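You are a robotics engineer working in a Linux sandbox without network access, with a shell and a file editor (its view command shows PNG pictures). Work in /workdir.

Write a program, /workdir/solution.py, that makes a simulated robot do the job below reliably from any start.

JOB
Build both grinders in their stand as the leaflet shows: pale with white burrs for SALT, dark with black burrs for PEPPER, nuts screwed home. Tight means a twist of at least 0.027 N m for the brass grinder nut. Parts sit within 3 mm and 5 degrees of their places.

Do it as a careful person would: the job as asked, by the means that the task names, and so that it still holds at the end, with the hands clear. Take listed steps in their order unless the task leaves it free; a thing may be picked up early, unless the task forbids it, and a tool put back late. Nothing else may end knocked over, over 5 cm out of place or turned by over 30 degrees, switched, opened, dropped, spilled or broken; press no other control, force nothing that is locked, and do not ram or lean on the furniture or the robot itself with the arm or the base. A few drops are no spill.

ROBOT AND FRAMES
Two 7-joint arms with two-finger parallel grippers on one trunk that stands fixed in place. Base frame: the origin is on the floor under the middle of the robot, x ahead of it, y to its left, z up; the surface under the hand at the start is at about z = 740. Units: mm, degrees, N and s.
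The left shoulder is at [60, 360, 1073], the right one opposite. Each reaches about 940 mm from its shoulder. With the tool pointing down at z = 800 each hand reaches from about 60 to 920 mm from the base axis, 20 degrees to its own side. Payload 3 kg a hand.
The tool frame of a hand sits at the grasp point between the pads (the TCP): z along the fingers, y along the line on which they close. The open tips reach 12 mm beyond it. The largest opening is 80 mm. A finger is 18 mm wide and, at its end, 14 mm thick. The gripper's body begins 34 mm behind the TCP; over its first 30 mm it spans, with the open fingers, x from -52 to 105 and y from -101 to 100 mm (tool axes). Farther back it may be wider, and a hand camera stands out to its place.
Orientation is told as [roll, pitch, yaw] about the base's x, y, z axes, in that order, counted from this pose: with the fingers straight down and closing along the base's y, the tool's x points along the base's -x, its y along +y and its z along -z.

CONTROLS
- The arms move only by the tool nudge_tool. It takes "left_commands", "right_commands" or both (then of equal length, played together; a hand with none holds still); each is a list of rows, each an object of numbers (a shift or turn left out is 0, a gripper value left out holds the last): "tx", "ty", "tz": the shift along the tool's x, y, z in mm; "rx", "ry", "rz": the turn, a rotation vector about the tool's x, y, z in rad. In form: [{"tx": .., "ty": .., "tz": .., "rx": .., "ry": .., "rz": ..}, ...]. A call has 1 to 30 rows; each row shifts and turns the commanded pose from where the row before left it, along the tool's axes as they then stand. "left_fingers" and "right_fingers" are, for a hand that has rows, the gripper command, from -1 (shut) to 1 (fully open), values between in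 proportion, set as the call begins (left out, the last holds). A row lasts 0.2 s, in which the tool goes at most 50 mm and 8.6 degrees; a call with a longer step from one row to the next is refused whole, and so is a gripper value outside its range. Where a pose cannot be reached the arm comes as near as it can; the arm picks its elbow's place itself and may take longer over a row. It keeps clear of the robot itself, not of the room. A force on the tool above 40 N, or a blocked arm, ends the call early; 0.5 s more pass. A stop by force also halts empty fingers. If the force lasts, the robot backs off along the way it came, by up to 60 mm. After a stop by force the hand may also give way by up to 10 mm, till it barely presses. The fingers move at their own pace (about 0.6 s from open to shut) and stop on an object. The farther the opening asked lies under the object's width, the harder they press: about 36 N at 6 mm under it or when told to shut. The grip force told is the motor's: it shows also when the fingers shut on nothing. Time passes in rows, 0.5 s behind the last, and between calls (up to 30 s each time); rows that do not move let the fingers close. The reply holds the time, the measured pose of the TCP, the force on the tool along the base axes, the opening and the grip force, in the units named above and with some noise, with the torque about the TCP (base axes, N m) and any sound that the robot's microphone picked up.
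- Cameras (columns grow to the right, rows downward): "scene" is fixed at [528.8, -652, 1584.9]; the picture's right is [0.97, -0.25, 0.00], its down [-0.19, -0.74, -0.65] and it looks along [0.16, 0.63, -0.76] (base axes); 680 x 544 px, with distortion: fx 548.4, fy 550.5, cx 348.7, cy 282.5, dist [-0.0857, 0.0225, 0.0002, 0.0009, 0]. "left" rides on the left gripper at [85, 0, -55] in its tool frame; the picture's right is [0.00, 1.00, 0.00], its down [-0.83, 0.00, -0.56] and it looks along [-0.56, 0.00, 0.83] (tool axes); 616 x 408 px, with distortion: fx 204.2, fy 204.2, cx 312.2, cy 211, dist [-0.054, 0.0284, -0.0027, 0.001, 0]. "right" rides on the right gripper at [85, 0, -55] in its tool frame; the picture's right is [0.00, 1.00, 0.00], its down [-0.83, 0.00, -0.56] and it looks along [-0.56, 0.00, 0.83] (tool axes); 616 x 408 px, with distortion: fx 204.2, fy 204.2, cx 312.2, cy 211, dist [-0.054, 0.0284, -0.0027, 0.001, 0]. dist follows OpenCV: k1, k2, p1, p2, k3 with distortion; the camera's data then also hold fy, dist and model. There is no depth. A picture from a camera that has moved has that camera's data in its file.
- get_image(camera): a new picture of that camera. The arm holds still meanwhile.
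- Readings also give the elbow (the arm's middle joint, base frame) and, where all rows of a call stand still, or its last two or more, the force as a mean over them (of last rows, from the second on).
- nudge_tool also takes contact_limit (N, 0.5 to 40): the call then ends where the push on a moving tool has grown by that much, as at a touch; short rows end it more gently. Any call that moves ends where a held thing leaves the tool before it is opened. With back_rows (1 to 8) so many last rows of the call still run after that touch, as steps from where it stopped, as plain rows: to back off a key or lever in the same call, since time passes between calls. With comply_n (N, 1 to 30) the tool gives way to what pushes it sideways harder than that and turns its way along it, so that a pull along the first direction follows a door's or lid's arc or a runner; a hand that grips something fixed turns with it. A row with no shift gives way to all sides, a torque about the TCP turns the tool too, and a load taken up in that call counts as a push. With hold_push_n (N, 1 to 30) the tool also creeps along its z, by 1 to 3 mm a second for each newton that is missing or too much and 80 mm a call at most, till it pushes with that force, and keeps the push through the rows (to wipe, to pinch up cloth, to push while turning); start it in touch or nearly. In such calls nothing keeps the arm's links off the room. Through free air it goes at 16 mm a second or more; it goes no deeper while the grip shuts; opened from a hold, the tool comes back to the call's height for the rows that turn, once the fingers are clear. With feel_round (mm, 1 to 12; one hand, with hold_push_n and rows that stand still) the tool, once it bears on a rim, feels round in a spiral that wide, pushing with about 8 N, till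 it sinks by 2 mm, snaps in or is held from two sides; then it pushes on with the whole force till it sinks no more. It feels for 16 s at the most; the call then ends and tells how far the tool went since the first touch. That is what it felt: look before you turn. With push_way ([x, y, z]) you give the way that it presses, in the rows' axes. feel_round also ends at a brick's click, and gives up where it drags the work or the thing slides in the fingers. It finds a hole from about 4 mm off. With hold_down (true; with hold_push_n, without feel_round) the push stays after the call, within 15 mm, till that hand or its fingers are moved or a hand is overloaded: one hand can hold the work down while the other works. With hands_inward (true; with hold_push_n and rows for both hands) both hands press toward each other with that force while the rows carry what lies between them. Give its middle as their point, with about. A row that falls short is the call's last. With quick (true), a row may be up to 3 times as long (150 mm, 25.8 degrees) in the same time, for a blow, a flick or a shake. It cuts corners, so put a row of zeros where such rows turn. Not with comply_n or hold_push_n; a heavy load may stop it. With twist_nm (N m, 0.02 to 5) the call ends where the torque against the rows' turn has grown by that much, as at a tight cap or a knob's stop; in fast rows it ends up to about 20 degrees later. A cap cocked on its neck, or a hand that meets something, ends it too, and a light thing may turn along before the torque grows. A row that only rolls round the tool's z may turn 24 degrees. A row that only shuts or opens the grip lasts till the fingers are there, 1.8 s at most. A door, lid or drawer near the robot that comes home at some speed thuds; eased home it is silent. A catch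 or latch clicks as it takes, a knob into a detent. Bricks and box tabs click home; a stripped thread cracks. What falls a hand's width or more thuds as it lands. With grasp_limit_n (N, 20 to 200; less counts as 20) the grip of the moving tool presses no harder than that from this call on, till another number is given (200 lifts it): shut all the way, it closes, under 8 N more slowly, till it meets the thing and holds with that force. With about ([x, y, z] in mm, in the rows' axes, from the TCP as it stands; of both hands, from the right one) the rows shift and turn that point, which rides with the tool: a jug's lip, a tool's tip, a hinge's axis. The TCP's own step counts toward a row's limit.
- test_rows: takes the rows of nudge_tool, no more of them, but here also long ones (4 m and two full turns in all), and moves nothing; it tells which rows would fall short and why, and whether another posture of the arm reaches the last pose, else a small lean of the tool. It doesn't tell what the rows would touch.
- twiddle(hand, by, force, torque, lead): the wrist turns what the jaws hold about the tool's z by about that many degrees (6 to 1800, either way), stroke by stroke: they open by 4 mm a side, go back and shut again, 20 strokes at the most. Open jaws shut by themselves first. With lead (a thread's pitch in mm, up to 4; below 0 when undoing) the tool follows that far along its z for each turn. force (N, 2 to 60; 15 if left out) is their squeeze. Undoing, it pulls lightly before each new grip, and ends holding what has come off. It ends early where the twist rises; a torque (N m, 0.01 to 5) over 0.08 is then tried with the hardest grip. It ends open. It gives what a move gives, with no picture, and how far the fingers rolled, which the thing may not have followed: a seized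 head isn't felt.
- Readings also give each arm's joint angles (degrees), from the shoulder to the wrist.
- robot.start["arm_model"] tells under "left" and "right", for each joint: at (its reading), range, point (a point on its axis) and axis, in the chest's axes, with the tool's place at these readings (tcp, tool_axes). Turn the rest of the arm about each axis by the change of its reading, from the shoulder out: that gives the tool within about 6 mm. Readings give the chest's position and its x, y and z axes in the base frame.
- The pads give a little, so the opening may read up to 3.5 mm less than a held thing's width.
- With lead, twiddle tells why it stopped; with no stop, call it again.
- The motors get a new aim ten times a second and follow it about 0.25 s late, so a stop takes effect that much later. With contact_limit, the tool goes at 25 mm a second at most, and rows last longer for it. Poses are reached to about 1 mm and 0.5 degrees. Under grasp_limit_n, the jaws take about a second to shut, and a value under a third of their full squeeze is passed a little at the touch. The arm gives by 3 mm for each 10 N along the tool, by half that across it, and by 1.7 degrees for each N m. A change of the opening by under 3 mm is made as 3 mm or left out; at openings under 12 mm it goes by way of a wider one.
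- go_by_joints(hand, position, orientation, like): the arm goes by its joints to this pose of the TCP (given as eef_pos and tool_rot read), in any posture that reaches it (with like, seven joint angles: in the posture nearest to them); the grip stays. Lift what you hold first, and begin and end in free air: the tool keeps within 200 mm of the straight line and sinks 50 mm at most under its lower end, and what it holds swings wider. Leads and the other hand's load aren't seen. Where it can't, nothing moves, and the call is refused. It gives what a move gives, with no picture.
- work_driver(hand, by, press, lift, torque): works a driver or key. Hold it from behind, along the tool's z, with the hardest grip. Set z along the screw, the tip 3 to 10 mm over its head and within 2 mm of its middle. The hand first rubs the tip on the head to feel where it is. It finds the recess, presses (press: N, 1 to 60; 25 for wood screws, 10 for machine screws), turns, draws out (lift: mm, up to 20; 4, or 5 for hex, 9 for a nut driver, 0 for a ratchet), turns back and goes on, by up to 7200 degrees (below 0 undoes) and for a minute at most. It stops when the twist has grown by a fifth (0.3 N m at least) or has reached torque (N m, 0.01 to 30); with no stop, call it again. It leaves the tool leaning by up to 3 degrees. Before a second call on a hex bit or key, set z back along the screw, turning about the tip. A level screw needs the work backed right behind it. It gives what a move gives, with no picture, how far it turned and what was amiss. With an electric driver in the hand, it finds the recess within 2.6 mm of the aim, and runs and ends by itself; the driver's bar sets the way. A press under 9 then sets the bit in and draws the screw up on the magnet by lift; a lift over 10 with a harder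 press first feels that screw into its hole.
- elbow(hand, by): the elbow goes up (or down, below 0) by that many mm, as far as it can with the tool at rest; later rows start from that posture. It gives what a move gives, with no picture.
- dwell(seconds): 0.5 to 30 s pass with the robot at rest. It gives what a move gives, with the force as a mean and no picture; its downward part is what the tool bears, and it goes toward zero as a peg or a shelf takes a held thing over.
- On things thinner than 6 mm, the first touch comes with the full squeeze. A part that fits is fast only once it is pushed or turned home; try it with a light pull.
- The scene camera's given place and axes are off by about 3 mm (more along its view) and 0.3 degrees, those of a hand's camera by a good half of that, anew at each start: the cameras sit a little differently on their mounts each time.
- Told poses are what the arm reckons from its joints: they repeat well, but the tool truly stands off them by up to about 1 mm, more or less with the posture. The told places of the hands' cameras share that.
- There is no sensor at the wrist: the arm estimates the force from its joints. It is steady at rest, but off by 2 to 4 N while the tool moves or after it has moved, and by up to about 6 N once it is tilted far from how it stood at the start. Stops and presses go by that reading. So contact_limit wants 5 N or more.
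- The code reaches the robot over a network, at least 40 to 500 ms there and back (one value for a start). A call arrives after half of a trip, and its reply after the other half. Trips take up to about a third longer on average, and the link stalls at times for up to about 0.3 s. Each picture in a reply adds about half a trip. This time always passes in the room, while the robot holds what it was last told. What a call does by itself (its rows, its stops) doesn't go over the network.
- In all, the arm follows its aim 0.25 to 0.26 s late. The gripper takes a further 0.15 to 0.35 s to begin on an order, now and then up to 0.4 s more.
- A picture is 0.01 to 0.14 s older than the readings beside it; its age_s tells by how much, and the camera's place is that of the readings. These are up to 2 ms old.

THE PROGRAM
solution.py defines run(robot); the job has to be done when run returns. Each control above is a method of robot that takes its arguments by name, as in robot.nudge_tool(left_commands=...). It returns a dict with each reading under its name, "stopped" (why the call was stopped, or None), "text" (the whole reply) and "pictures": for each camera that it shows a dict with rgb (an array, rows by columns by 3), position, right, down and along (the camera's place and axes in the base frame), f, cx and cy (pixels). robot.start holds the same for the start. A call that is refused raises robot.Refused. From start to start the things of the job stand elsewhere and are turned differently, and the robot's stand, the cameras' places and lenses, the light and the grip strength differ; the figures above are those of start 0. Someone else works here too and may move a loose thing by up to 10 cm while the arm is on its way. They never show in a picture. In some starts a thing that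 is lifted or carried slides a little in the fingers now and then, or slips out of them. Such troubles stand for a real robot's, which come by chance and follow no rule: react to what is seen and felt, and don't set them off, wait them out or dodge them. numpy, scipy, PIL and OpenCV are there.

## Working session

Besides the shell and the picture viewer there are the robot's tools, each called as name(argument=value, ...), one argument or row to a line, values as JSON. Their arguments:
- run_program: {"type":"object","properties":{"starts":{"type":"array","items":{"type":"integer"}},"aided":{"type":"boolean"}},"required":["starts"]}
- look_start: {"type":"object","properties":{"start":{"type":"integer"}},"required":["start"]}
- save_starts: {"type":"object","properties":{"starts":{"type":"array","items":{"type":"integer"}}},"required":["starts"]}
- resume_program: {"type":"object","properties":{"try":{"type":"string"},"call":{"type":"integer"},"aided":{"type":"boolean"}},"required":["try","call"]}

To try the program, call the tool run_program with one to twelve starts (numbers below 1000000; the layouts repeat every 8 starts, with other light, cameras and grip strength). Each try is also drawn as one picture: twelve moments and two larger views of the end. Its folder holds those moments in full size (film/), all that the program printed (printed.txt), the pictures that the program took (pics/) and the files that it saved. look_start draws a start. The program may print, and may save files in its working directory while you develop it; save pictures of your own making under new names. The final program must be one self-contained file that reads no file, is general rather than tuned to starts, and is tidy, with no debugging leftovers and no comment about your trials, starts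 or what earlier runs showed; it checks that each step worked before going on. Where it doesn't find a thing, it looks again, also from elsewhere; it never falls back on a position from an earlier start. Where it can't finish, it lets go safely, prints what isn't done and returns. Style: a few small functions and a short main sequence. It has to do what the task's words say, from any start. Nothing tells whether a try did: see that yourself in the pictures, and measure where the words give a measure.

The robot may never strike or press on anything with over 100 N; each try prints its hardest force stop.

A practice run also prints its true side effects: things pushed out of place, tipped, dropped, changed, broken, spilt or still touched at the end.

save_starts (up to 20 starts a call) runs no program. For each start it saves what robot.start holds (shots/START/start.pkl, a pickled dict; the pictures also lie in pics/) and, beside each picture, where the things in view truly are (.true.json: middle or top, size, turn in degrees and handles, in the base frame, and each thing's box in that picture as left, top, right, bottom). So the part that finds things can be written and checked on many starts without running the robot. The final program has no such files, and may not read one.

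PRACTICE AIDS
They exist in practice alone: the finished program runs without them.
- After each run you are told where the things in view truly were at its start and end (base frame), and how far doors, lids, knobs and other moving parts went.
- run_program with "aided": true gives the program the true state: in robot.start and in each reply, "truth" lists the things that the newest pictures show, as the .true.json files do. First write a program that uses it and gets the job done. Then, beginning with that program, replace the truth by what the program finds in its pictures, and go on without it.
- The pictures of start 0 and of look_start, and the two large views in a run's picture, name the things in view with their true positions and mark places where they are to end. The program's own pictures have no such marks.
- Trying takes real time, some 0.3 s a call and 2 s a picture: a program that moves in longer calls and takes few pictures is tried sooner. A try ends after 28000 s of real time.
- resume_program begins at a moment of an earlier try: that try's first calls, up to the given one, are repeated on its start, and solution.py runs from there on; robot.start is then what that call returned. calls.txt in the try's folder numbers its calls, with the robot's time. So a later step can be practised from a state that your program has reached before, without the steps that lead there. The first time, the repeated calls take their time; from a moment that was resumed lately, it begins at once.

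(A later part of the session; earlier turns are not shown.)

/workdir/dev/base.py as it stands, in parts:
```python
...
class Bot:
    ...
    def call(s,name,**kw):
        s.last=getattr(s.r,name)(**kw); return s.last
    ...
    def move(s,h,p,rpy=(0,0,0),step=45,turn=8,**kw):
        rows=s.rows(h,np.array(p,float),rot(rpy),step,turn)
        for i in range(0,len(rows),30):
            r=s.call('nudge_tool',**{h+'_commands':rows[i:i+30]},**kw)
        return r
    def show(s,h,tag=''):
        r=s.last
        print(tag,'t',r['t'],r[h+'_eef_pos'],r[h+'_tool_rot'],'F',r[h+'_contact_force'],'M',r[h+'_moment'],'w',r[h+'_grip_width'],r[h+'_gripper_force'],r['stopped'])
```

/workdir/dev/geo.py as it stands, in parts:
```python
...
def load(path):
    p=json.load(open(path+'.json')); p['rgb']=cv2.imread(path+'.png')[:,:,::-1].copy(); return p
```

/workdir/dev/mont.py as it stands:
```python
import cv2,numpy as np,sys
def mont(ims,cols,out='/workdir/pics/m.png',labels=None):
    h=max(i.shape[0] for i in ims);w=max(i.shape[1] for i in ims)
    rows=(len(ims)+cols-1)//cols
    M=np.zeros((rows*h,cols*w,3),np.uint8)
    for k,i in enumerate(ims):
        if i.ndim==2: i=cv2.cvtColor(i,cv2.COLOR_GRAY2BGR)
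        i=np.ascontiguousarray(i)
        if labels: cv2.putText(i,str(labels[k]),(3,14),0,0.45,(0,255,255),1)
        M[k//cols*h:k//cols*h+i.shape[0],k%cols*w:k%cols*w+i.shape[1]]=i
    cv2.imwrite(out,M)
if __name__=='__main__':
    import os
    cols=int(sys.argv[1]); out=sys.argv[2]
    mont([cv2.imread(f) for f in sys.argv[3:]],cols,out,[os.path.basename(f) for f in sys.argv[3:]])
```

View /workdir/pics/a.png

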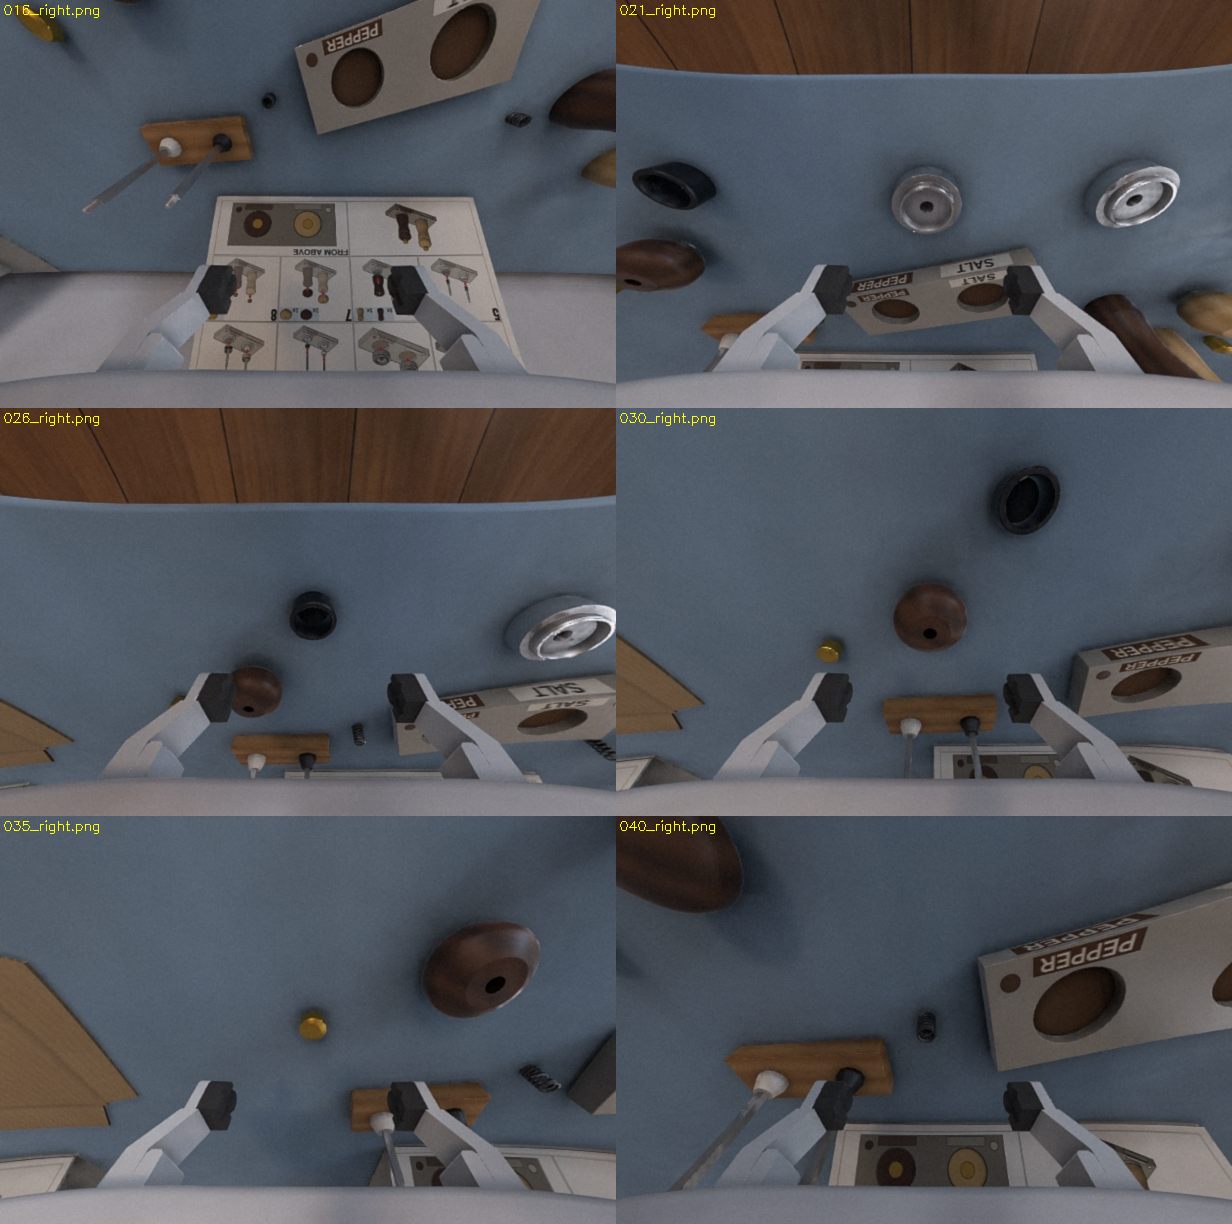

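View /workdir/pics/b.png

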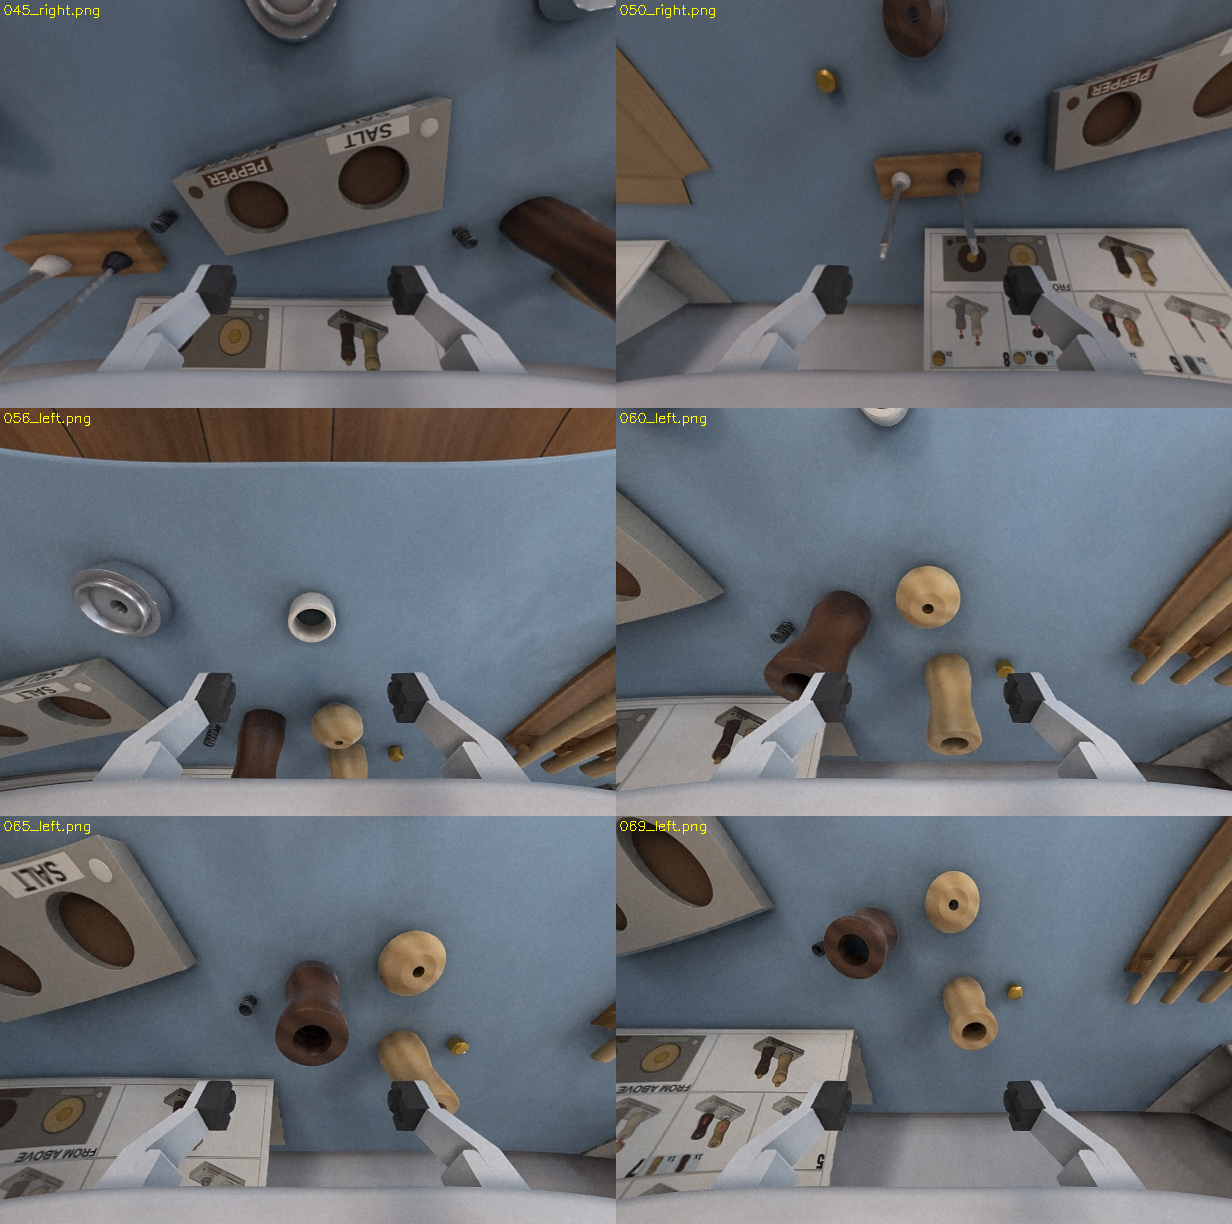

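```bash
cd /workdir; cat > dev/kin.py <<'EOF'
import numpy as np, pickle
from scipy.spatial.transform import Rotation as Rot
R0=np.diag([-1.,1,-1])
class Kin:
    def __init__(s,m,chest):
        s.at=np.radians(m['at']); s.lim=np.radians(m['range']); s.pt=np.array(m['point'])+chest
        s.ax=np.array(m['axis']); s.ax/=np.linalg.norm(s.ax,axis=1)[:,None]; s.tcp=np.array(m['tcp'])+chest
        s.R=np.array(m['tool_axes']).T
    def fk(s,q):
        R=np.eye(3);t=np.zeros(3);P=[];A=[]
        Rs=Rot.from_rotvec(s.ax*(q-s.at)[:,None]).as_matrix()
        for i in range(7):
            P.append(R@s.pt[i]+t);A.append(R@s.ax[i])
            t=t+R@(s.pt[i]-Rs[i]@s.pt[i]);R=R@Rs[i]
        return R@s.tcp+t,R@s.R,np.array(P),np.array(A)
    def ik(s,p,R,q0,n=60):
        q=q0.copy()
        for _ in range(n):
            pp,RR,P,A=s.fk(q)
            e=np.r_[(p-pp)/300,Rot.from_matrix(R@RR.T).as_rotvec()]
            if np.linalg.norm(e)<3e-4: break
            J=np.r_[np.cross(A,pp-P).T/300,A.T]
            d=J.T@np.linalg.solve(J@J.T+1e-3*np.eye(6),e)
            d*=min(1,0.3/np.abs(d).max())
            q=np.clip(q+d,s.lim[:,0],s.lim[:,1])
        return q,np.linalg.norm(e)*300
def tool(tilt,head,flip):
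    """fingers lean by tilt toward heading head; flip: camera on far/top side"""
    return Rot.from_euler('ZY',[head,-tilt],degrees=True).as_matrix()@R0@(np.diag([-1.,-1,1]) if flip else np.eye(3))
if __name__=='__main__':
    s=pickle.load(open('/workdir/shots/0/start.pkl','rb'))
    K={h:Kin(s['arm_model'][h],np.array([0,0,1073.])) for h in ('left','right')}
    np.set_printoptions(precision=0,suppress=True,linewidth=200)
    for h,p in [('left',(815,1,900)),('left',(815,1,790)),('left',(795,-95,900)),('left',(795,-95,830)),('left',(945,264,810)),('left',(945,264,940)),('left',(620,236,757)),('right',(903,-173,880)),('right',(815,50,900)),('right',(600,-200,757)),('right',(740,-390,757))]:
      for tilt in (0,15,30,45,57,75):
        for head in (0,np.degrees(np.arctan2(p[1]-(360 if h=='left' else -360),p[0]-60))):
          k=K[h];q0=k.at.copy();q0[6]=-np.pi*.9
          q,e=k.ik(np.array(p,float),tool(tilt,head,1),q0,200)
          print(h,p,tilt,round(head),np.degrees(q),round(e,1),end='   |  ')
        print()
EOF
python dev/kin.py
```

```text
left (815, 1, 900) 0 0 [  25.   77.    0.   19.   -0.   83. -155.] 29.7   |  left (815, 1, 900) 0 -25 [  25.   77.    0.   19.   -0.   83. -180.] 29.7   |  
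left (815, 1, 900) 15 0 [  24.   61.    5.   52.  -13.   54. -148.] 0.0   |  left (815, 1, 900) 15 -25 [  20.   60.    9.   55.  -10.   51. -176.] 0.0   |  
left (815, 1, 900) 30 0 [  27.   53.   -1.   71.  -24.   31. -135.] 0.0   |  left (815, 1, 900) 30 -25 [  19.   53.    8.   75.  -12.   23. -173.] 0.0   |  
left (815, 1, 900) 45 0 [  36.   53.  -16.   78.  -40.   13. -113.] 0.1   |  left (815, 1, 900) 45 -25 [  22.   52.    3.   83.  -17.   -0. -166.] 0.1   |  
left (815, 1, 900) 57 0 [ 50.  59. -39.  78. -55.   2. -83.] 0.0   |  left (815, 1, 900) 57 -25 [  29.   56.   -9.   84.  -17.  -18. -159.] 0.0   |  
left (815, 1, 900) 75 0 [  54.   61.  -41.   73. -111.   17.  -25.] 0.0   |  left (815, 1, 900) 75 -25 [  34.   66.  -16.   79.   -2.  -33. -164.] 42.3   |  
left (815, 1, 790) 0 0 [  25.   87.    0.   15.   -0.   76. -155.] 31.4   |  left (815, 1, 790) 0 -25 [  25.   87.    0.   15.   -0.   76. -180.] 31.4   |  
left (815, 1, 790) 15 0 [  25.   74.    3.   45.  -13.   48. -147.] 0.1   |  left (815, 1, 790) 15 -25 [  21.   72.    8.   49.  -10.   44. -176.] 0.0   |  
left (815, 1, 790) 30 0 [  29.   66.   -5.   64.  -23.   24. -133.] 0.0   |  left (815, 1, 790) 30 -25 [  20.   66.    6.   68.  -13.   17. -172.] 0.0   |  
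left (815, 1, 790) 45 0 [  41.   68.  -24.   71.  -33.    7. -110.] 0.0   |  left (815, 1, 790) 45 -25 [  24.   67.   -0.   74.  -16.   -6. -165.] 0.1   |  
left (815, 1, 790) 57 0 [ 55.  79. -50.  72. -31.  -4. -88.] 0.0   |  left (815, 1, 790) 57 -25 [  30.   72.  -11.   73.  -12.  -22. -159.] 0.1   |  
left (815, 1, 790) 75 0 [ 68.  99. -85.  72. -35.  -8. -44.] 75.4   |  left (815, 1, 790) 75 -25 [  42.   89.  -36.   61.    6.  -33. -146.] 40.0   |  
left (795, -95, 900) 0 0 [  32.   77.    0.   19.   -0.   83. -148.] 56.3   |  left (795, -95, 900) 0 -32 [  32.   77.    0.   19.   -0.   83. -180.] 56.3   |  
left (795, -95, 900) 15 0 [  35.   77.   -8.   23.    0.   68. -146.] 17.5   |  left (795, -95, 900) 15 -32 [  32.   81.    0.   16.   -0.   68. -180.] 6.6   |  
left (795, -95, 900) 30 0 [  33.   63.    1.   54.  -26.   41. -130.] 0.0   |  left (795, -95, 900) 30 -32 [  25.   60.   10.   62.  -14.   29. -173.] 0.0   |  
left (795, -95, 900) 45 0 [  39.   59.  -11.   65.  -41.   25. -110.] 0.0   |  left (795, -95, 900) 45 -32 [  26.   58.    5.   72.  -18.    5. -167.] 0.0   |  
left (795, -95, 900) 57 0 [ 47.  61. -25.  67. -58.  17. -86.] 0.0   |  left (795, -95, 900) 57 -32 [  32.   61.   -5.   74.  -19.  -13. -159.] 0.0   |  
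left (795, -95, 900) 75 0 [ 53.  64. -32.  66. -93.  24. -45.] 0.0   |  left (795, -95, 900) 75 -32 [  41.   72.  -20.   68.   -4.  -33. -158.] 4.4   |  
left (795, -95, 830) 0 0 [  32.   80.    0.   23.   -0.   75. -148.] 57.7   |  left (795, -95, 830) 0 -32 [  32.   80.    0.   23.   -0.   75. -180.] 57.7   |  
left (795, -95, 830) 15 0 [  36.   80.   -8.   28.   -0.   59. -145.] 21.0   |  left (795, -95, 830) 15 -32 [  32.   79.    0.   29.   -0.   56. -180.] 14.1   |  
left (795, -95, 830) 30 0 [  34.   71.   -1.   49.  -25.   37. -129.] 0.0   |  left (795, -95, 830) 30 -32 [  26.   68.    9.   58.  -15.   25. -173.] 0.0   |  
left (795, -95, 830) 45 0 [  41.   68.  -15.   60.  -39.   21. -107.] 0.0   |  left (795, -95, 830) 45 -32 [  28.   67.    4.   67.  -18.    2. -166.] 0.0   |  
left (795, -95, 830) 57 0 [ 50.  71. -32.  62. -51.  14. -83.] 0.0   |  left (795, -95, 830) 57 -32 [  33.   71.   -7.   66.  -17.  -15. -159.] 0.0   |  
left (795, -95, 830) 75 0 [ 60.  79. -48.  59. -77.  18. -43.] 0.1   |  left (795, -95, 830) 75 -32 [  40.   85.  -22.   55.    1.  -33. -158.] 0.0   |  
left (945, 264, 810) 0 0 [   6.   83.    0.   21.   -0.   74. -174.] 82.6   |  left (945, 264, 810) 0 -6 [   6.   83.    0.   21.   -0.   74. -180.] 82.6   |  
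left (945, 264, 810) 15 0 [   7.   83.   -2.   25.   -0.   56. -173.] 40.5   |  left (945, 264, 810) 15 -6 [   6.   83.    0.   26.   -0.   55. -180.] 40.2   |  
left (945, 264, 810) 30 0 [   8.   88.   -4.   23.   -0.   40. -171.] 3.2   |  left (945, 264, 810) 30 -6 [   6.   87.    0.   24.   -0.   39. -180.] 2.7   |  
left (945, 264, 810) 45 0 [   8.   77.   -4.   50.  -11.    9. -161.] 0.0   |  left (945, 264, 810) 45 -6 [   4.   77.    3.   50.   -9.    8. -175.] 0.0   |  
left (945, 264, 810) 57 0 [  13.   82.  -17.   50.  -11.   -7. -149.] 0.0   |  left (945, 264, 810) 57 -6 [   5.   82.   -1.   49.  -13.   -8. -167.] 0.0   |  
left (945, 264, 810) 75 0 [  22.   99.  -67.   36.   23.  -18. -128.] 89.0   |  left (945, 264, 810) 75 -6 [  15.   99.  -79.   28.    8.  -20. -106.] 124.8   |  
left (945, 264, 940) 0 0 [   6.   76.    0.   16.   -0.   86. -174.] 81.0   |  left (945, 264, 940) 0 -6 [   6.   76.    0.   16.   -0.   86. -180.] 81.0   |  
left (945, 264, 940) 15 0 [   7.   77.   -2.   18.   -0.   70. -173.] 33.7   |  left (945, 264, 940) 15 -6 [   6.   77.    0.   18.   -0.   70. -180.] 33.5   |  
left (945, 264, 940) 30 0 [   6.   66.    1.   44.   -6.   40. -170.] 0.0   |  left (945, 264, 940) 30 -6 [   5.   65.    3.   45.   -4.   40. -179.] 0.0   |  
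left (945, 264, 940) 45 0 [   7.   59.   -2.   63.  -12.   13. -163.] 0.1   |  left (945, 264, 940) 45 -6 [   4.   60.    3.   63.   -7.   12. -176.] 0.1   |  
left (945, 264, 940) 57 0 [  12.   62.  -13.   66.  -17.   -4. -151.] 0.0   |  left (945, 264, 940) 57 -6 [   5.   61.    0.   67.  -12.   -5. -169.] 0.0   |  
left (945, 264, 940) 75 0 [  26.   76.  -43.   63.    0.  -24. -137.] 0.1   |  left (945, 264, 940) 75 -6 [  13.   72.  -19.   61.   -8.  -27. -156.] 0.0   |  
left (620, 236, 757) 0 0 [  10.   36.    2.  120.   -4.   24. -165.] 0.0   |  left (620, 236, 757) 0 -12 [   9.   36.    3.  120.   -4.   24. -177.] 0.0   |  
left (620, 236, 757) 15 0 [  16.   36.   -5.  128.  -14.    2. -153.] 0.0   |  left (620, 236, 757) 15 -12 [  10.   36.    1.  128.   -8.    1. -174.] 0.0   |  
left (620, 236, 757) 30 0 [  38.   43.  -27.  132.  -21.  -22. -137.] 0.0   |  left (620, 236, 757) 30 -12 [  18.   40.   -8.  133.  -12.  -23. -167.] 0.0   |  
left (620, 236, 757) 45 0 [  48.   53.  -32.  134.   -1.  -33. -143.] 58.6   |  left (620, 236, 757) 45 -12 [  13.   47.   -1.  135.   -0.  -33. -179.] 87.1   |  
left (620, 236, 757) 57 0 [  73.   80.  -54.  136.    0.  -33. -108.] 135.6   |  left (620, 236, 757) 57 -12 [  20.   51.   -8.  138.   -1.  -33. -173.] 213.7   |  
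left (620, 236, 757) 75 0 [   8.   40.    8.  133. -164.   69.   -7.] 0.1   |  left (620, 236, 757) 75 -12 [ 85.  99. -56. 133.  22. -33. -90.] 193.8   |  
right (903, -173, 880) 0 0 [  13.   73.    0.   29.   -0.   76. -167.] 55.3   |  right (903, -173, 880) 0 13 [  13.   73.    0.   29.   -0.   76. -180.] 55.3   |  
right (903, -173, 880) 15 0 [  14.   75.   -4.   30.   -0.   60. -166.] 9.6   |  right (903, -173, 880) 15 13 [  13.   74.    0.   31.   -0.   60. -180.] 7.3   |  
right (903, -173, 880) 30 0 [  13.   61.   -1.   61.  -12.   29. -158.] 0.0   |  right (903, -173, 880) 30 13 [   9.   61.    5.   62.   -7.   27. -177.] 0.0   |  
right (903, -173, 880) 45 0 [  19.   60.  -11.   71.  -21.    7. -143.] 0.1   |  right (903, -173, 880) 45 13 [   9.   60.    3.   72.  -12.    3. -171.] 0.0   |  
right (903, -173, 880) 57 0 [  30.   66.  -32.   72.  -24.   -9. -124.] 0.1   |  right (903, -173, 880) 57 13 [  13.   63.   -5.   73.  -16.  -14. -161.] 0.1   |  
right (903, -173, 880) 75 0 [  46.   90.  -65.   71.    8.  -24. -114.] 0.0   |  right (903, -173, 880) 75 13 [  25.   76.  -26.   65.   -3.  -33. -152.] 7.7   |  
right (815, 50, 900) 0 0 [  29.   72.    0.   28.   -0.   77. -151.] 51.4   |  right (815, 50, 900) 0 29 [  29.   72.    0.   28.   -0.   77. -180.] 51.4   |  
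right (815, 50, 900) 15 0 [  32.   73.   -8.   30.    0.   64. -149.] 10.3   |  right (815, 50, 900) 15 29 [  28.   75.    0.   27.   -0.   63. -180.] 1.1   |  
right (815, 50, 900) 30 0 [  30.   60.   -0.   59.  -24.   37. -134.] 0.1   |  right (815, 50, 900) 30 29 [  22.   58.    9.   65.  -13.   28. -174.] 0.0   |  
right (815, 50, 900) 45 0 [  37.   58.  -13.   68.  -39.   20. -113.] 0.0   |  right (815, 50, 900) 45 29 [  24.   57.    5.   75.  -18.    4. -167.] 0.1   |  
right (815, 50, 900) 57 0 [ 47.  61. -29.  70. -55.  11. -87.] 0.0   |  right (815, 50, 900) 57 29 [  30.   60.   -6.   76.  -20.  -14. -157.] 0.0   |  
right (815, 50, 900) 75 0 [ 52.  63. -35.  67. -99.  20. -39.] 0.0   |  right (815, 50, 900) 75 29 [  40.   72.  -23.   70.   -4.  -33. -155.] 12.3   |  
right (600, -200, 757) 0 0 [  13.   35.    3.  122.   -4.   23. -161.] 0.1   |  right (600, -200, 757) 0 17 [  13.   35.    3.  122.   -5.   23. -176.] 0.0   |  
right (600, -200, 757) 15 0 [  22.   35.   -7.  130.  -18.    1. -145.] 0.1   |  right (600, -200, 757) 15 17 [  14.   35.    1.  130.  -10.   -0. -172.] 0.0   |  
right (600, -200, 757) 30 0 [  49.   45.  -35.  133.  -28.  -22. -123.] 0.0   |  right (600, -200, 757) 30 17 [  24.   40.  -11.  135.  -15.  -25. -163.] 0.0   |  
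right (600, -200, 757) 45 0 [  60.   56.  -39.  136.   -1.  -33. -133.] 48.4   |  right (600, -200, 757) 45 17 [  17.   46.   -1.  137.   -0.  -33. -179.] 96.9   |  
right (600, -200, 757) 57 0 [  11.   35.    7.  129. -155.   43.  -13.] 0.0   |  right (600, -200, 757) 57 17 [  26.   51.   -9.  140.   -1.  -33. -171.] 225.1   |  
right (600, -200, 757) 75 0 [   8.   40.   13.  134. -160.   72.  -11.] 0.0   |  right (600, -200, 757) 75 17 [ 91.  99. -55. 135.  22. -33. -89.] 194.5   |  
right (740, -390, 757) 0 0 [  -1.   49.   -2.   93.    2.   38. -184.] 0.0   |  right (740, -390, 757) 0 -3 [  -1.   49.   -2.   93.    2.   38. -181.] 0.0   |  
right (740, -390, 757) 15 0 [  -3.   46.    1.  105.    0.   14. -183.] 0.0   |  right (740, -390, 757) 15 -3 [  -3.   46.    0.  105.   -0.   14. -180.] 0.0   |  
right (740, -390, 757) 30 0 [  -5.   48.    2.  112.   -7.  -10. -178.] 0.0   |  right (740, -390, 757) 30 -3 [  -3.   48.   -1.  112.   -8.  -10. -172.] 0.0   |  
right (740, -390, 757) 45 0 [   4.   54.  -10.  112.  -15.  -32. -163.] 0.1   |  right (740, -390, 757) 45 -3 [   9.   55.  -17.  112.  -15.  -33. -156.] 0.1   |  
right (740, -390, 757) 57 0 [ -13.   59.   10.  113.   -1.  -33. -190.] 98.6   |  right (740, -390, 757) 57 -3 [   1.   59.   -4.  113.   -1.  -33. -176.] 101.3   |  
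right (740, -390, 757) 75 0 [  51.   99.  -63.  111.   15.  -33. -101.] 179.1   |  right (740, -390, 757) 75 -3 [  52.   99.  -63.  110.   17.  -33. -101.] 158.2   |  
```

```bash
cd /workdir; cat >> dev/base.py <<'EOF'
def tool(tilt,head,flip=1):
    return Rot.from_euler('ZY',[head,-tilt],degrees=True).as_matrix()@R0@(np.diag([-1.,-1,1]) if flip else np.eye(3))
def rpy(R): return [float(x) for x in Rot.from_matrix(R@R0).as_euler('xyz',degrees=True)]
def _go(s,h,p,R,step=45,turn=8,**kw):
    rows=s.rows(h,np.array(p,float),R,step,turn)
    for i in range(0,len(rows),30):
        r=s.call('nudge_tool',**{h+'_commands':rows[i:i+30]},**kw)
    if 'reach' in r['text']: print([l for l in r['text'].split('\n') if 'reach' in l])
    return r
Bot.go=_go
def _flip(s,h):
    sg=1 if h=='left' else -1
    return s.call('nudge_tool',**{h+'_commands':[{'rz':sg*np.pi/9}]*9})
Bot.flip=_flip
CAM=np.array([85,0,-55.])
EOF
cat dev/base.py > solution.py; cat >> solution.py <<'EOF'
def run(robot):
    b=Bot(robot); h='right'
    b.move('left',[500,400,1050])
    b.move(h,[700,-150,1000]); b.show(h,'moved')
    for i in range(4):
        b.call('nudge_tool',right_commands=[{}]); b.show(h,'zero')
    for i in range(4):
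        b.call('nudge_tool',right_commands=[{'tx':40},{'tx':40}]); b.show(h,'+')
        b.call('nudge_tool',right_commands=[{'tx':-40},{'tx':-40}]); b.show(h,'-')
    b.call('dwell',seconds=1); b.show(h,'dwell')
    for i in range(4):
        b.call('nudge_tool',right_commands=[{'ty':0.5}]); b.show(h,'small')
    b.call('nudge_tool',right_commands=[{'ty':0.0}],right_fingers=-1); b.show(h,'shut')
    for y in (50,-60,-170):
        b.go(h,[900,y,960],tool(35,15,0)); b.show(h,'leaf'); robot.get_image(camera=h)
    b.call('nudge_tool',right_commands=[{'ty':0.0}],right_fingers=1); b.show(h,'open')
    b.go(h,[700,-200,1000],tool(0,0,0))
    b.flip(h); b.show(h,'flip'); print(b.last['text'])
    for p,t,hd in (([840,-275,950],34,5),([840,-240,920],60,5),([820,-275,930],70,5),([780,-176,900],34,10),([775,-176,790],34,10),([720,-40,850],34,20),([700,-90,810],34,20),([610,-42,850],25,20),([620,-42,795],20,20),([620,-233,850],20,10),([610,-233,790],20,10),([680,-288,850],30,0),([680,-288,810],30,0),([720,-381,850],30,0),([725,-381,780],30,0)):
        b.go(h,p,tool(t,hd)); b.show(h); print(b.last['right_joint angles']); robot.get_image(camera=h)
    robot.get_image(camera='scene')
EOF
```

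```text
(no output)
```

run_program(
  starts=[0],
  aided=true,
)

```text
start 0: the program ran to its end; ended at 55 s after 60 calls; force stops 0; side effects: none; picture: runs/004_start0/film.png
truly, at the start (base frame, mm): grinder stand middle [774.0, -31.0, 751.0], turned -74.0 degrees; grinder foot middle [640.0, 118.0, 751.0], turned -84.0 degrees; white burr shaft middle [861.0, -310.0, 818.0], turned -86.0 degrees; white burr ring middle [654.0, 252.0, 749.0], turned -58.0 degrees; grinder spring middle [829.0, 127.0, 751.0], turned -107.0 degrees; pale grinder body middle [895.0, 302.0, 785.0], turned -94.0 degrees; pale grinder crown middle [784.0, 278.0, 759.0], turned -73.0 degrees; grinder foot middle [646.0, -42.0, 751.0], turned -58.0 degrees; black burr shaft middle [856.0, -240.0, 818.0], turned -86.0 degrees; black burr ring middle [632.0, -233.0, 749.0], turned -67.0 degrees; grinder spring middle [809.0, -176.0, 751.0], turned -97.0 degrees; dark grinder body middle [813.0, 193.0, 785.0], turned -80.0 degrees; dark grinder crown middle [707.0, -288.0, 759.0], turned -72.0 degrees; brass grinder nut middle [886.0, 370.0, 748.0], turned -130.0 degrees; brass grinder nut middle [752.0, -381.0, 748.0], turned -68.0 degrees; shaft block middle [858.0, -275.0, 749.0], turned -86.0 degrees
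truly, at the end (base frame, mm): grinder stand middle [774.0, -31.0, 751.0], turned -74.0 degrees; grinder foot middle [640.0, 118.0, 751.0], turned -84.0 degrees; white burr shaft middle [861.0, -310.0, 818.0], turned -86.0 degrees; white burr ring middle [654.0, 252.0, 749.0], turned -58.0 degrees; grinder spring middle [829.0, 127.0, 751.0], turned -107.0 degrees; pale grinder body middle [895.0, 302.0, 785.0], turned -94.0 degrees; pale grinder crown middle [784.0, 278.0, 759.0], turned -73.0 degrees; grinder foot middle [646.0, -42.0, 751.0], turned -58.0 degrees; black burr shaft middle [856.0, -240.0, 818.0], turned -86.0 degrees; black burr ring middle [632.0, -233.0, 749.0], turned -67.0 degrees; grinder spring middle [809.0, -176.0, 751.0], turned -97.0 degrees; dark grinder body middle [813.0, 193.0, 785.0], turned -80.0 degrees; dark grinder crown middle [707.0, -288.0, 759.0], turned -72.0 degrees; brass grinder nut middle [886.0, 370.0, 748.0], turned -130.0 degrees; brass grinder nut middle [752.0, -381.0, 748.0], turned -68.0 degrees; shaft block middle [858.0, -275.0, 749.0], turned -86.0 degrees
0]]
 t 34.6 [838.8, -276.2, 949.7] [-0.3, 33.9, -175.7] F [-1.8, -0.7, -0.7] M [0.03, -0.05, -0.1] w 80.1 0.0 None
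[-10.0, 39.2, 17.1, 93.9, -30.7, 16.0, -157.0]
 t 36.2 [840.4, -240.0, 919.8] [0.1, 59.9, -174.9] F [-0.7, 0.3, -1.1] M [-0.09, -0.16, 0.02] w 80.1 0.1 None
[33.1, 53.8, -37.0, 97.5, -23.3, -28.5, -131.8]
['right hand out of reach, approached as far as the arm can: row 1 (row 1: joint 6 at its end (1 is at the shoulder); short by 8.0 mm and 2.0 degrees)']
 t 37.3 [834.4, -251.7, 922.8] [-0.4, 63.2, -175.3] F [-1.6, 0.2, -0.3] M [0.17, 0.16, 0.16] w 80.1 0.1 None
[29.8, 52.2, -31.0, 100.6, -13.0, -32.8, -145.4]
 t 39.0 [780.0, -175.4, 900.4] [0.3, 33.9, -169.7] F [-1.4, 0.1, 0.8] M [-0.02, -0.07, 0.08] w 80.1 0.0 None
[6.6, 37.2, 5.4, 103.6, -32.3, 6.3, -149.2]
 t 40.4 [775.2, -175.5, 789.3] [-0.1, 34.2, -170.4] F [-0.9, 0.6, -0.9] M [-0.08, 0.08, 0.04] w 80.1 0.1 None
[14.7, 50.6, -5.3, 98.8, -35.4, -4.4, -141.0]
 t 41.9 [719.6, -40.4, 850.8] [0.3, 33.8, -160.1] F [-1.6, 0.3, 2.6] M [-0.02, 0.01, -0.03] w 80.1 0.0 None
[24.1, 41.6, -2.2, 104.0, -35.0, 0.8, -142.0]
 t 43.0 [699.6, -89.7, 810.0] [-0.4, 34.3, -159.8] F [-1.0, 1.1, 0.6] M [-0.32, 0.15, -0.04] w 80.1 0.0 None
[25.3, 43.3, -8.6, 110.3, -37.8, -9.8, -140.3]
 t 44.3 [610.6, -43.3, 849.7] [0.1, 25.1, -159.8] F [-1.2, 1.6, -0.4] M [-0.27, 0.09, -0.11] w 80.1 0.1 None
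[28.2, 29.2, -1.9, 122.9, -33.0, 3.6, -140.9]
 t 45.4 [619.3, -40.2, 794.9] [-0.1, 19.6, -160.2] F [-1.8, 1.6, 0.9] M [-0.21, -0.05, 0.09] w 80.1 0.1 None
[23.5, 37.5, 3.3, 116.3, -30.8, 7.8, -144.1]
 t 47.0 [620.1, -233.9, 850.1] [-0.1, 20.1, -169.8] F [-1.5, 1.3, 0.1] M [-0.17, -0.04, -0.09] w 80.1 0.1 None
[1.3, 22.4, 7.6, 133.8, -27.1, 4.4, -155.7]
 t 48.1 [610.7, -233.6, 790.3] [0.1, 20.1, -169.8] F [-1.6, 0.0, -0.2] M [0.01, 0.21, 0.07] w 80.1 0.1 None
[10.8, 30.8, -3.0, 132.4, -32.2, -3.9, -149.2]
 t 49.5 [679.4, -288.2, 850.5] [-0.1, 29.8, 179.7] F [-1.9, 1.0, -0.3] M [-0.12, -0.06, 0.03] w 80.1 0.0 None
[14.5, 29.1, -12.5, 127.5, -30.3, -6.7, -143.5]
 t 50.4 [680.6, -287.1, 810.0] [-0.1, 30.0, 179.7] F [-1.7, -0.1, 0.8] M [-0.07, -0.09, -0.06] w 80.1 0.1 None
[18.0, 35.9, -16.1, 125.2, -29.7, -11.5, -141.7]
 t 52.5 [719.8, -379.9, 848.8] [0.2, 30.0, -179.8] F [-1.6, 1.0, 0.3] M [-0.2, -0.13, -0.04] w 80.1 0.2 None
[-11.5, 33.5, 4.5, 119.0, -37.2, -2.6, -150.9]
 t 54.3 [724.7, -382.4, 781.1] [0.2, 30.0, -179.7] F [-1.9, 2.0, -0.2] M [-0.07, 0.15, -0.13] w 80.1 0.1 None
[-4.8, 43.5, -3.4, 113.8, -38.1, -9.1, -147.6]
```

```bash
cd /workdir; head -60 runs/004_start0/printed.txt | cut -c1-200; P=runs/004_start0/pics; ls $P/*.png; python - <<'EOF'
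import cv2,glob,sys
sys.path.insert(0,'dev')
from mont import mont
f=sorted(glob.glob('runs/004_start0/pics/*_right.png'))[1:]
ims=[cv2.imread(x) for x in f]
mont([cv2.resize(cv2.rotate(ims[i],cv2.ROTATE_180)[30:408,60:560],None,fx=2.4,fy=2.4,interpolation=cv2.INTER_CUBIC) for i in (1,)],1,'pics/a.png')
mont(ims[3:11],2,'pics/b.png',[x[-14:] for x in f[3:11]])
mont(ims[11:],2,'pics/c.png',[x[-14:] for x in f[11:]])
EOF
```

```text
moved t 3.5 [700.5, -150.2, 999.9] [0.0, 0.2, 0.0] F [-1.2, 2.2, 1.0] M [-0.51, 0.03, 0.05] w 80.1 0.1 None
zero t 4.3 [700.2, -149.9, 1000.1] [0.0, 0.0, 0.0] F [-0.2, 2.6, 0.3] M [-0.51, 0.23, 0.06] w 80.1 0.1 None
zero t 5.0 [700.1, -149.9, 1000.1] [0.0, 0.0, 0.0] F [-0.1, 2.6, 0.4] M [-0.51, 0.23, 0.06] w 80.1 0.0 None
zero t 5.8 [700.1, -149.9, 1000.1] [0.0, 0.0, 0.0] F [-0.1, 2.6, 0.2] M [-0.51, 0.25, 0.05] w 80.1 0.1 None
zero t 6.6 [700.1, -149.9, 1000.1] [0.0, 0.0, 0.0] F [-0.1, 2.6, 0.4] M [-0.51, 0.26, 0.09] w 80.1 0.0 None
+ t 7.7 [619.8, -149.8, 1000.2] [0.0, -0.1, -0.1] F [-0.5, 1.6, 1.2] M [-0.25, 0.11, 0.19] w 80.1 0.0 None
- t 8.7 [700.2, -149.7, 1000.4] [0.0, 0.2, 0.0] F [-1.0, 1.8, 1.0] M [-0.46, -0.17, 0.02] w 80.1 0.0 None
+ t 9.7 [620.0, -149.8, 999.8] [0.0, -0.1, -0.1] F [-0.2, 0.3, 1.3] M [-0.08, 0.31, 0.22] w 80.1 0.1 None
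- t 10.7 [700.4, -149.9, 1000.4] [0.0, 0.2, 0.0] F [-1.2, 1.6, 0.7] M [-0.31, 0.02, 0.08] w 80.1 0.1 None
+ t 11.6 [619.5, -150.0, 999.9] [0.0, -0.2, 0.0] F [-0.9, -0.1, 0.2] M [-0.16, -0.15, 0.0] w 80.1 0.1 None
- t 12.6 [700.2, -149.8, 1000.2] [0.0, 0.2, 0.0] F [-0.6, 1.8, 1.1] M [-0.38, -0.07, 0.12] w 80.1 0.0 None
+ t 13.7 [620.0, -149.6, 1000.3] [0.0, -0.1, -0.1] F [-0.5, 0.8, 0.7] M [-0.35, 0.22, 0.03] w 80.1 0.1 None
- t 14.7 [700.4, -149.8, 1000.4] [0.0, 0.2, 0.0] F [-1.0, 1.8, 0.3] M [-0.44, 0.05, 0.06] w 80.1 0.1 None
dwell t 16.3 [700.1, -149.6, 999.8] [0.0, 0.0, 0.0] F [-1.7, 0.8, -0.7] M [-0.28, -0.03, 0.11] w 80.1 0.0 None
small t 17.1 [700.1, -149.6, 999.8] [0.0, 0.0, 0.0] F [-1.8, 0.9, -0.8] M [-0.28, -0.05, 0.12] w 80.1 0.1 None
small t 17.8 [700.3, -148.4, 999.8] [0.0, 0.0, 0.0] F [-1.6, 1.2, -0.8] M [-0.28, -0.06, 0.14] w 80.1 0.0 None
small t 18.6 [700.3, -148.5, 999.8] [0.0, 0.0, 0.0] F [-1.7, 1.2, -0.8] M [-0.29, -0.07, 0.16] w 80.1 0.0 None
small t 19.4 [700.4, -147.5, 1000.1] [0.0, 0.0, 0.0] F [-1.4, 1.5, -0.9] M [-0.35, -0.02, 0.16] w 80.1 0.1 None
shut t 20.9 [700.5, -147.4, 1000.1] [0.0, 0.0, 0.0] F [-1.4, 1.4, -0.9] M [-0.33, -0.03, 0.14] w 0.0 27.9 None
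['right hand out of reach, approached as far as the arm can: row 7 (row 7: the arm is stretched; short by 40.0 mm and 5.0 degrees)']
leaf t 23.2 [871.6, 22.0, 965.3] [0.8, -30.1, 12.6] F [-1.2, 1.2, 0.7] M [-0.19, 0.19, -0.03] w 0.0 27.1 None
leaf t 24.6 [899.3, -58.9, 961.1] [0.2, -35.2, 15.2] F [-2.1, 0.7, 0.5] M [-0.04, -0.05, -0.04] w 0.0 27.9 None
leaf t 26.7 [900.3, -169.6, 960.0] [-0.6, -34.9, 14.9] F [-1.6, -0.3, 0.1] M [-0.05, -0.09, -0.07] w 0.0 27.3 None
open t 28.9 [899.9, -170.7, 959.9] [-0.6, -34.9, 15.0] F [-1.6, -0.5, 0.6] M [-0.02, -0.03, -0.08] w 80.1 0.0 None
flip t 32.9 [700.1, -199.9, 1000.2] [0.1, 0.0, -179.5] F [0.0, 1.1, -0.6] M [-0.18, 0.01, -0.08] w 80.1 0.1 None
t: 32.9
left_eef_pos: [500.6, 399.4, 1049.8]
left_tool_rot: [0.0, 0.0, 0.0]
left_contact_force: [0.9, 0.4, -1.1]
left_moment: [-0.02, 0.17, 0.1]
left_grip_width: 80.1
left_gripper_force: 0.1
left_joint angles: [0.7, -16.8, -5.6, 140.1, -1.9, 56.6, -3.6]
left_elbow: [47.0, 367.9, 1398.9]
right_eef_pos: [700.1, -199.9, 1000.2]
right_tool_rot: [0.1, 0.0, -179.5]
right_contact_force: [0.0, 1.1, -0.6]
right_moment: [-0.18, 0.01, -0.08]
right_grip_width: 80.1
right_gripper_force: 0.1
right_joint angles: [-10.0, 25.5, 27.9, 97.3, -13.5, 60.5, -158.2]
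right_elbow: [266.2, -356.9, 1326.9]
right joints allow a turn about the tool's z of: [290.0, -70.0]
chest position: [-0.0, 0.1, 1073.2]
chest axes: [[1.0, 0.0, 0.0], [0.0, 1.0, 0.0], [0.0, 0.0, 1.0]]
 t 34.6 [838.8, -276.2, 949.7] [-0.3, 33.9, -175.7] F [-1.8, -0.7, -0.7] M [0.03, -0.05, -0.1] w 80.1 0.0 None
[-10.0, 39.2, 17.1, 93.9, -30.7, 16.0, -157.0]
 t 36.2 [840.4, -240.0, 919.8] [0.1, 59.9, -174.9] F [-0.7, 0.3, -1.1] M [-0.09, -0.16, 0.02] w 80.1 0.1 None
[33.1, 53.8, -37.0, 97.5, -23.3, -28.5, -131.8]
['right hand out of reach, approached as far as the arm can: row 1 (row 1: joint 6 at its end (1 is at the shoulder); short by 8.0 mm and 2.0 degrees)']
 t 37.3 [834.4, -251.7, 922.8] [-0.4, 63.2, -175.3] F [-1.6, 0.2, -0.3] M [0.17, 0.16, 0.16] w 80.1 0.1 None
[29.8, 52.2, -31.0, 100.6, -13.0, -32.8, -145.4]
 t 39.0 [780.0, -175.4, 900.4] [0.3, 33.9, -169.7] F [-1.4, 0.1, 0.8] M [-0.02, -0.07, 0.08] w 80.1 0.0 None
[6.6, 37.2, 5.4, 103.6, -32.3, 6.3, -149.2]
 t 40.4 [775.2, -175.5, 789.3] [-0.1, 34.2, -170.4] F [-0.9, 0.6, -0.9] M [-0.08, 0.08, 0.04] w 80.1 0.1 None
[14.7, 50.6, -5.3, 98.8, -35.4, -4.4, -141.0]
 t 41.9 [719.6, -40.4, 850.8] [0.3, 33.8, -160.1] F [-1.6, 0.3, 2.6] M [-0.02, 0.01, -0.03] w 80.1 0.0 None
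[24.1, 41.6, -2.2, 104.0, -35.0, 0.8, -142.0]
 t 43.0 [699.6, -89.7, 810.0] [-0.4, 34.3, -159.8] F [-1.0, 1.1, 0.6] M [-0.32, 0.15, -0.04] w 80.1 0.0 None
[25.3, 43.3, -8.6, 110.3, -37.8, -9.8, -140.3]
runs/004_start0/pics/000_left.png
runs/004_start0/pics/000_right.png
runs/004_start0/pics/000_scene.png
runs/004_start0/pics/026_right.png
runs/004_start0/pics/028_right.png
runs/004_start0/pics/030_right.png
runs/004_start0/pics/037_right.png
runs/004_start0/pics/039_right.png
runs/004_start0/pics/041_right.png
runs/004_start0/pics/043_right.png
runs/004_start0/pics/046_right.png
runs/004_start0/pics/048_right.png
runs/004_start0/pics/050_right.png
runs/004_start0/pics/052_right.png
runs/004_start0/pics/054_right.png
runs/004_start0/pics/057_right.png
runs/004_start0/pics/059_right.png
runs/004_start0/pics/061_right.png
runs/004_start0/pics/063_right.png
runs/004_start0/pics/066_right.png
runs/004_start0/pics/068_right.png
runs/004_start0/pics/069_scene.png
```

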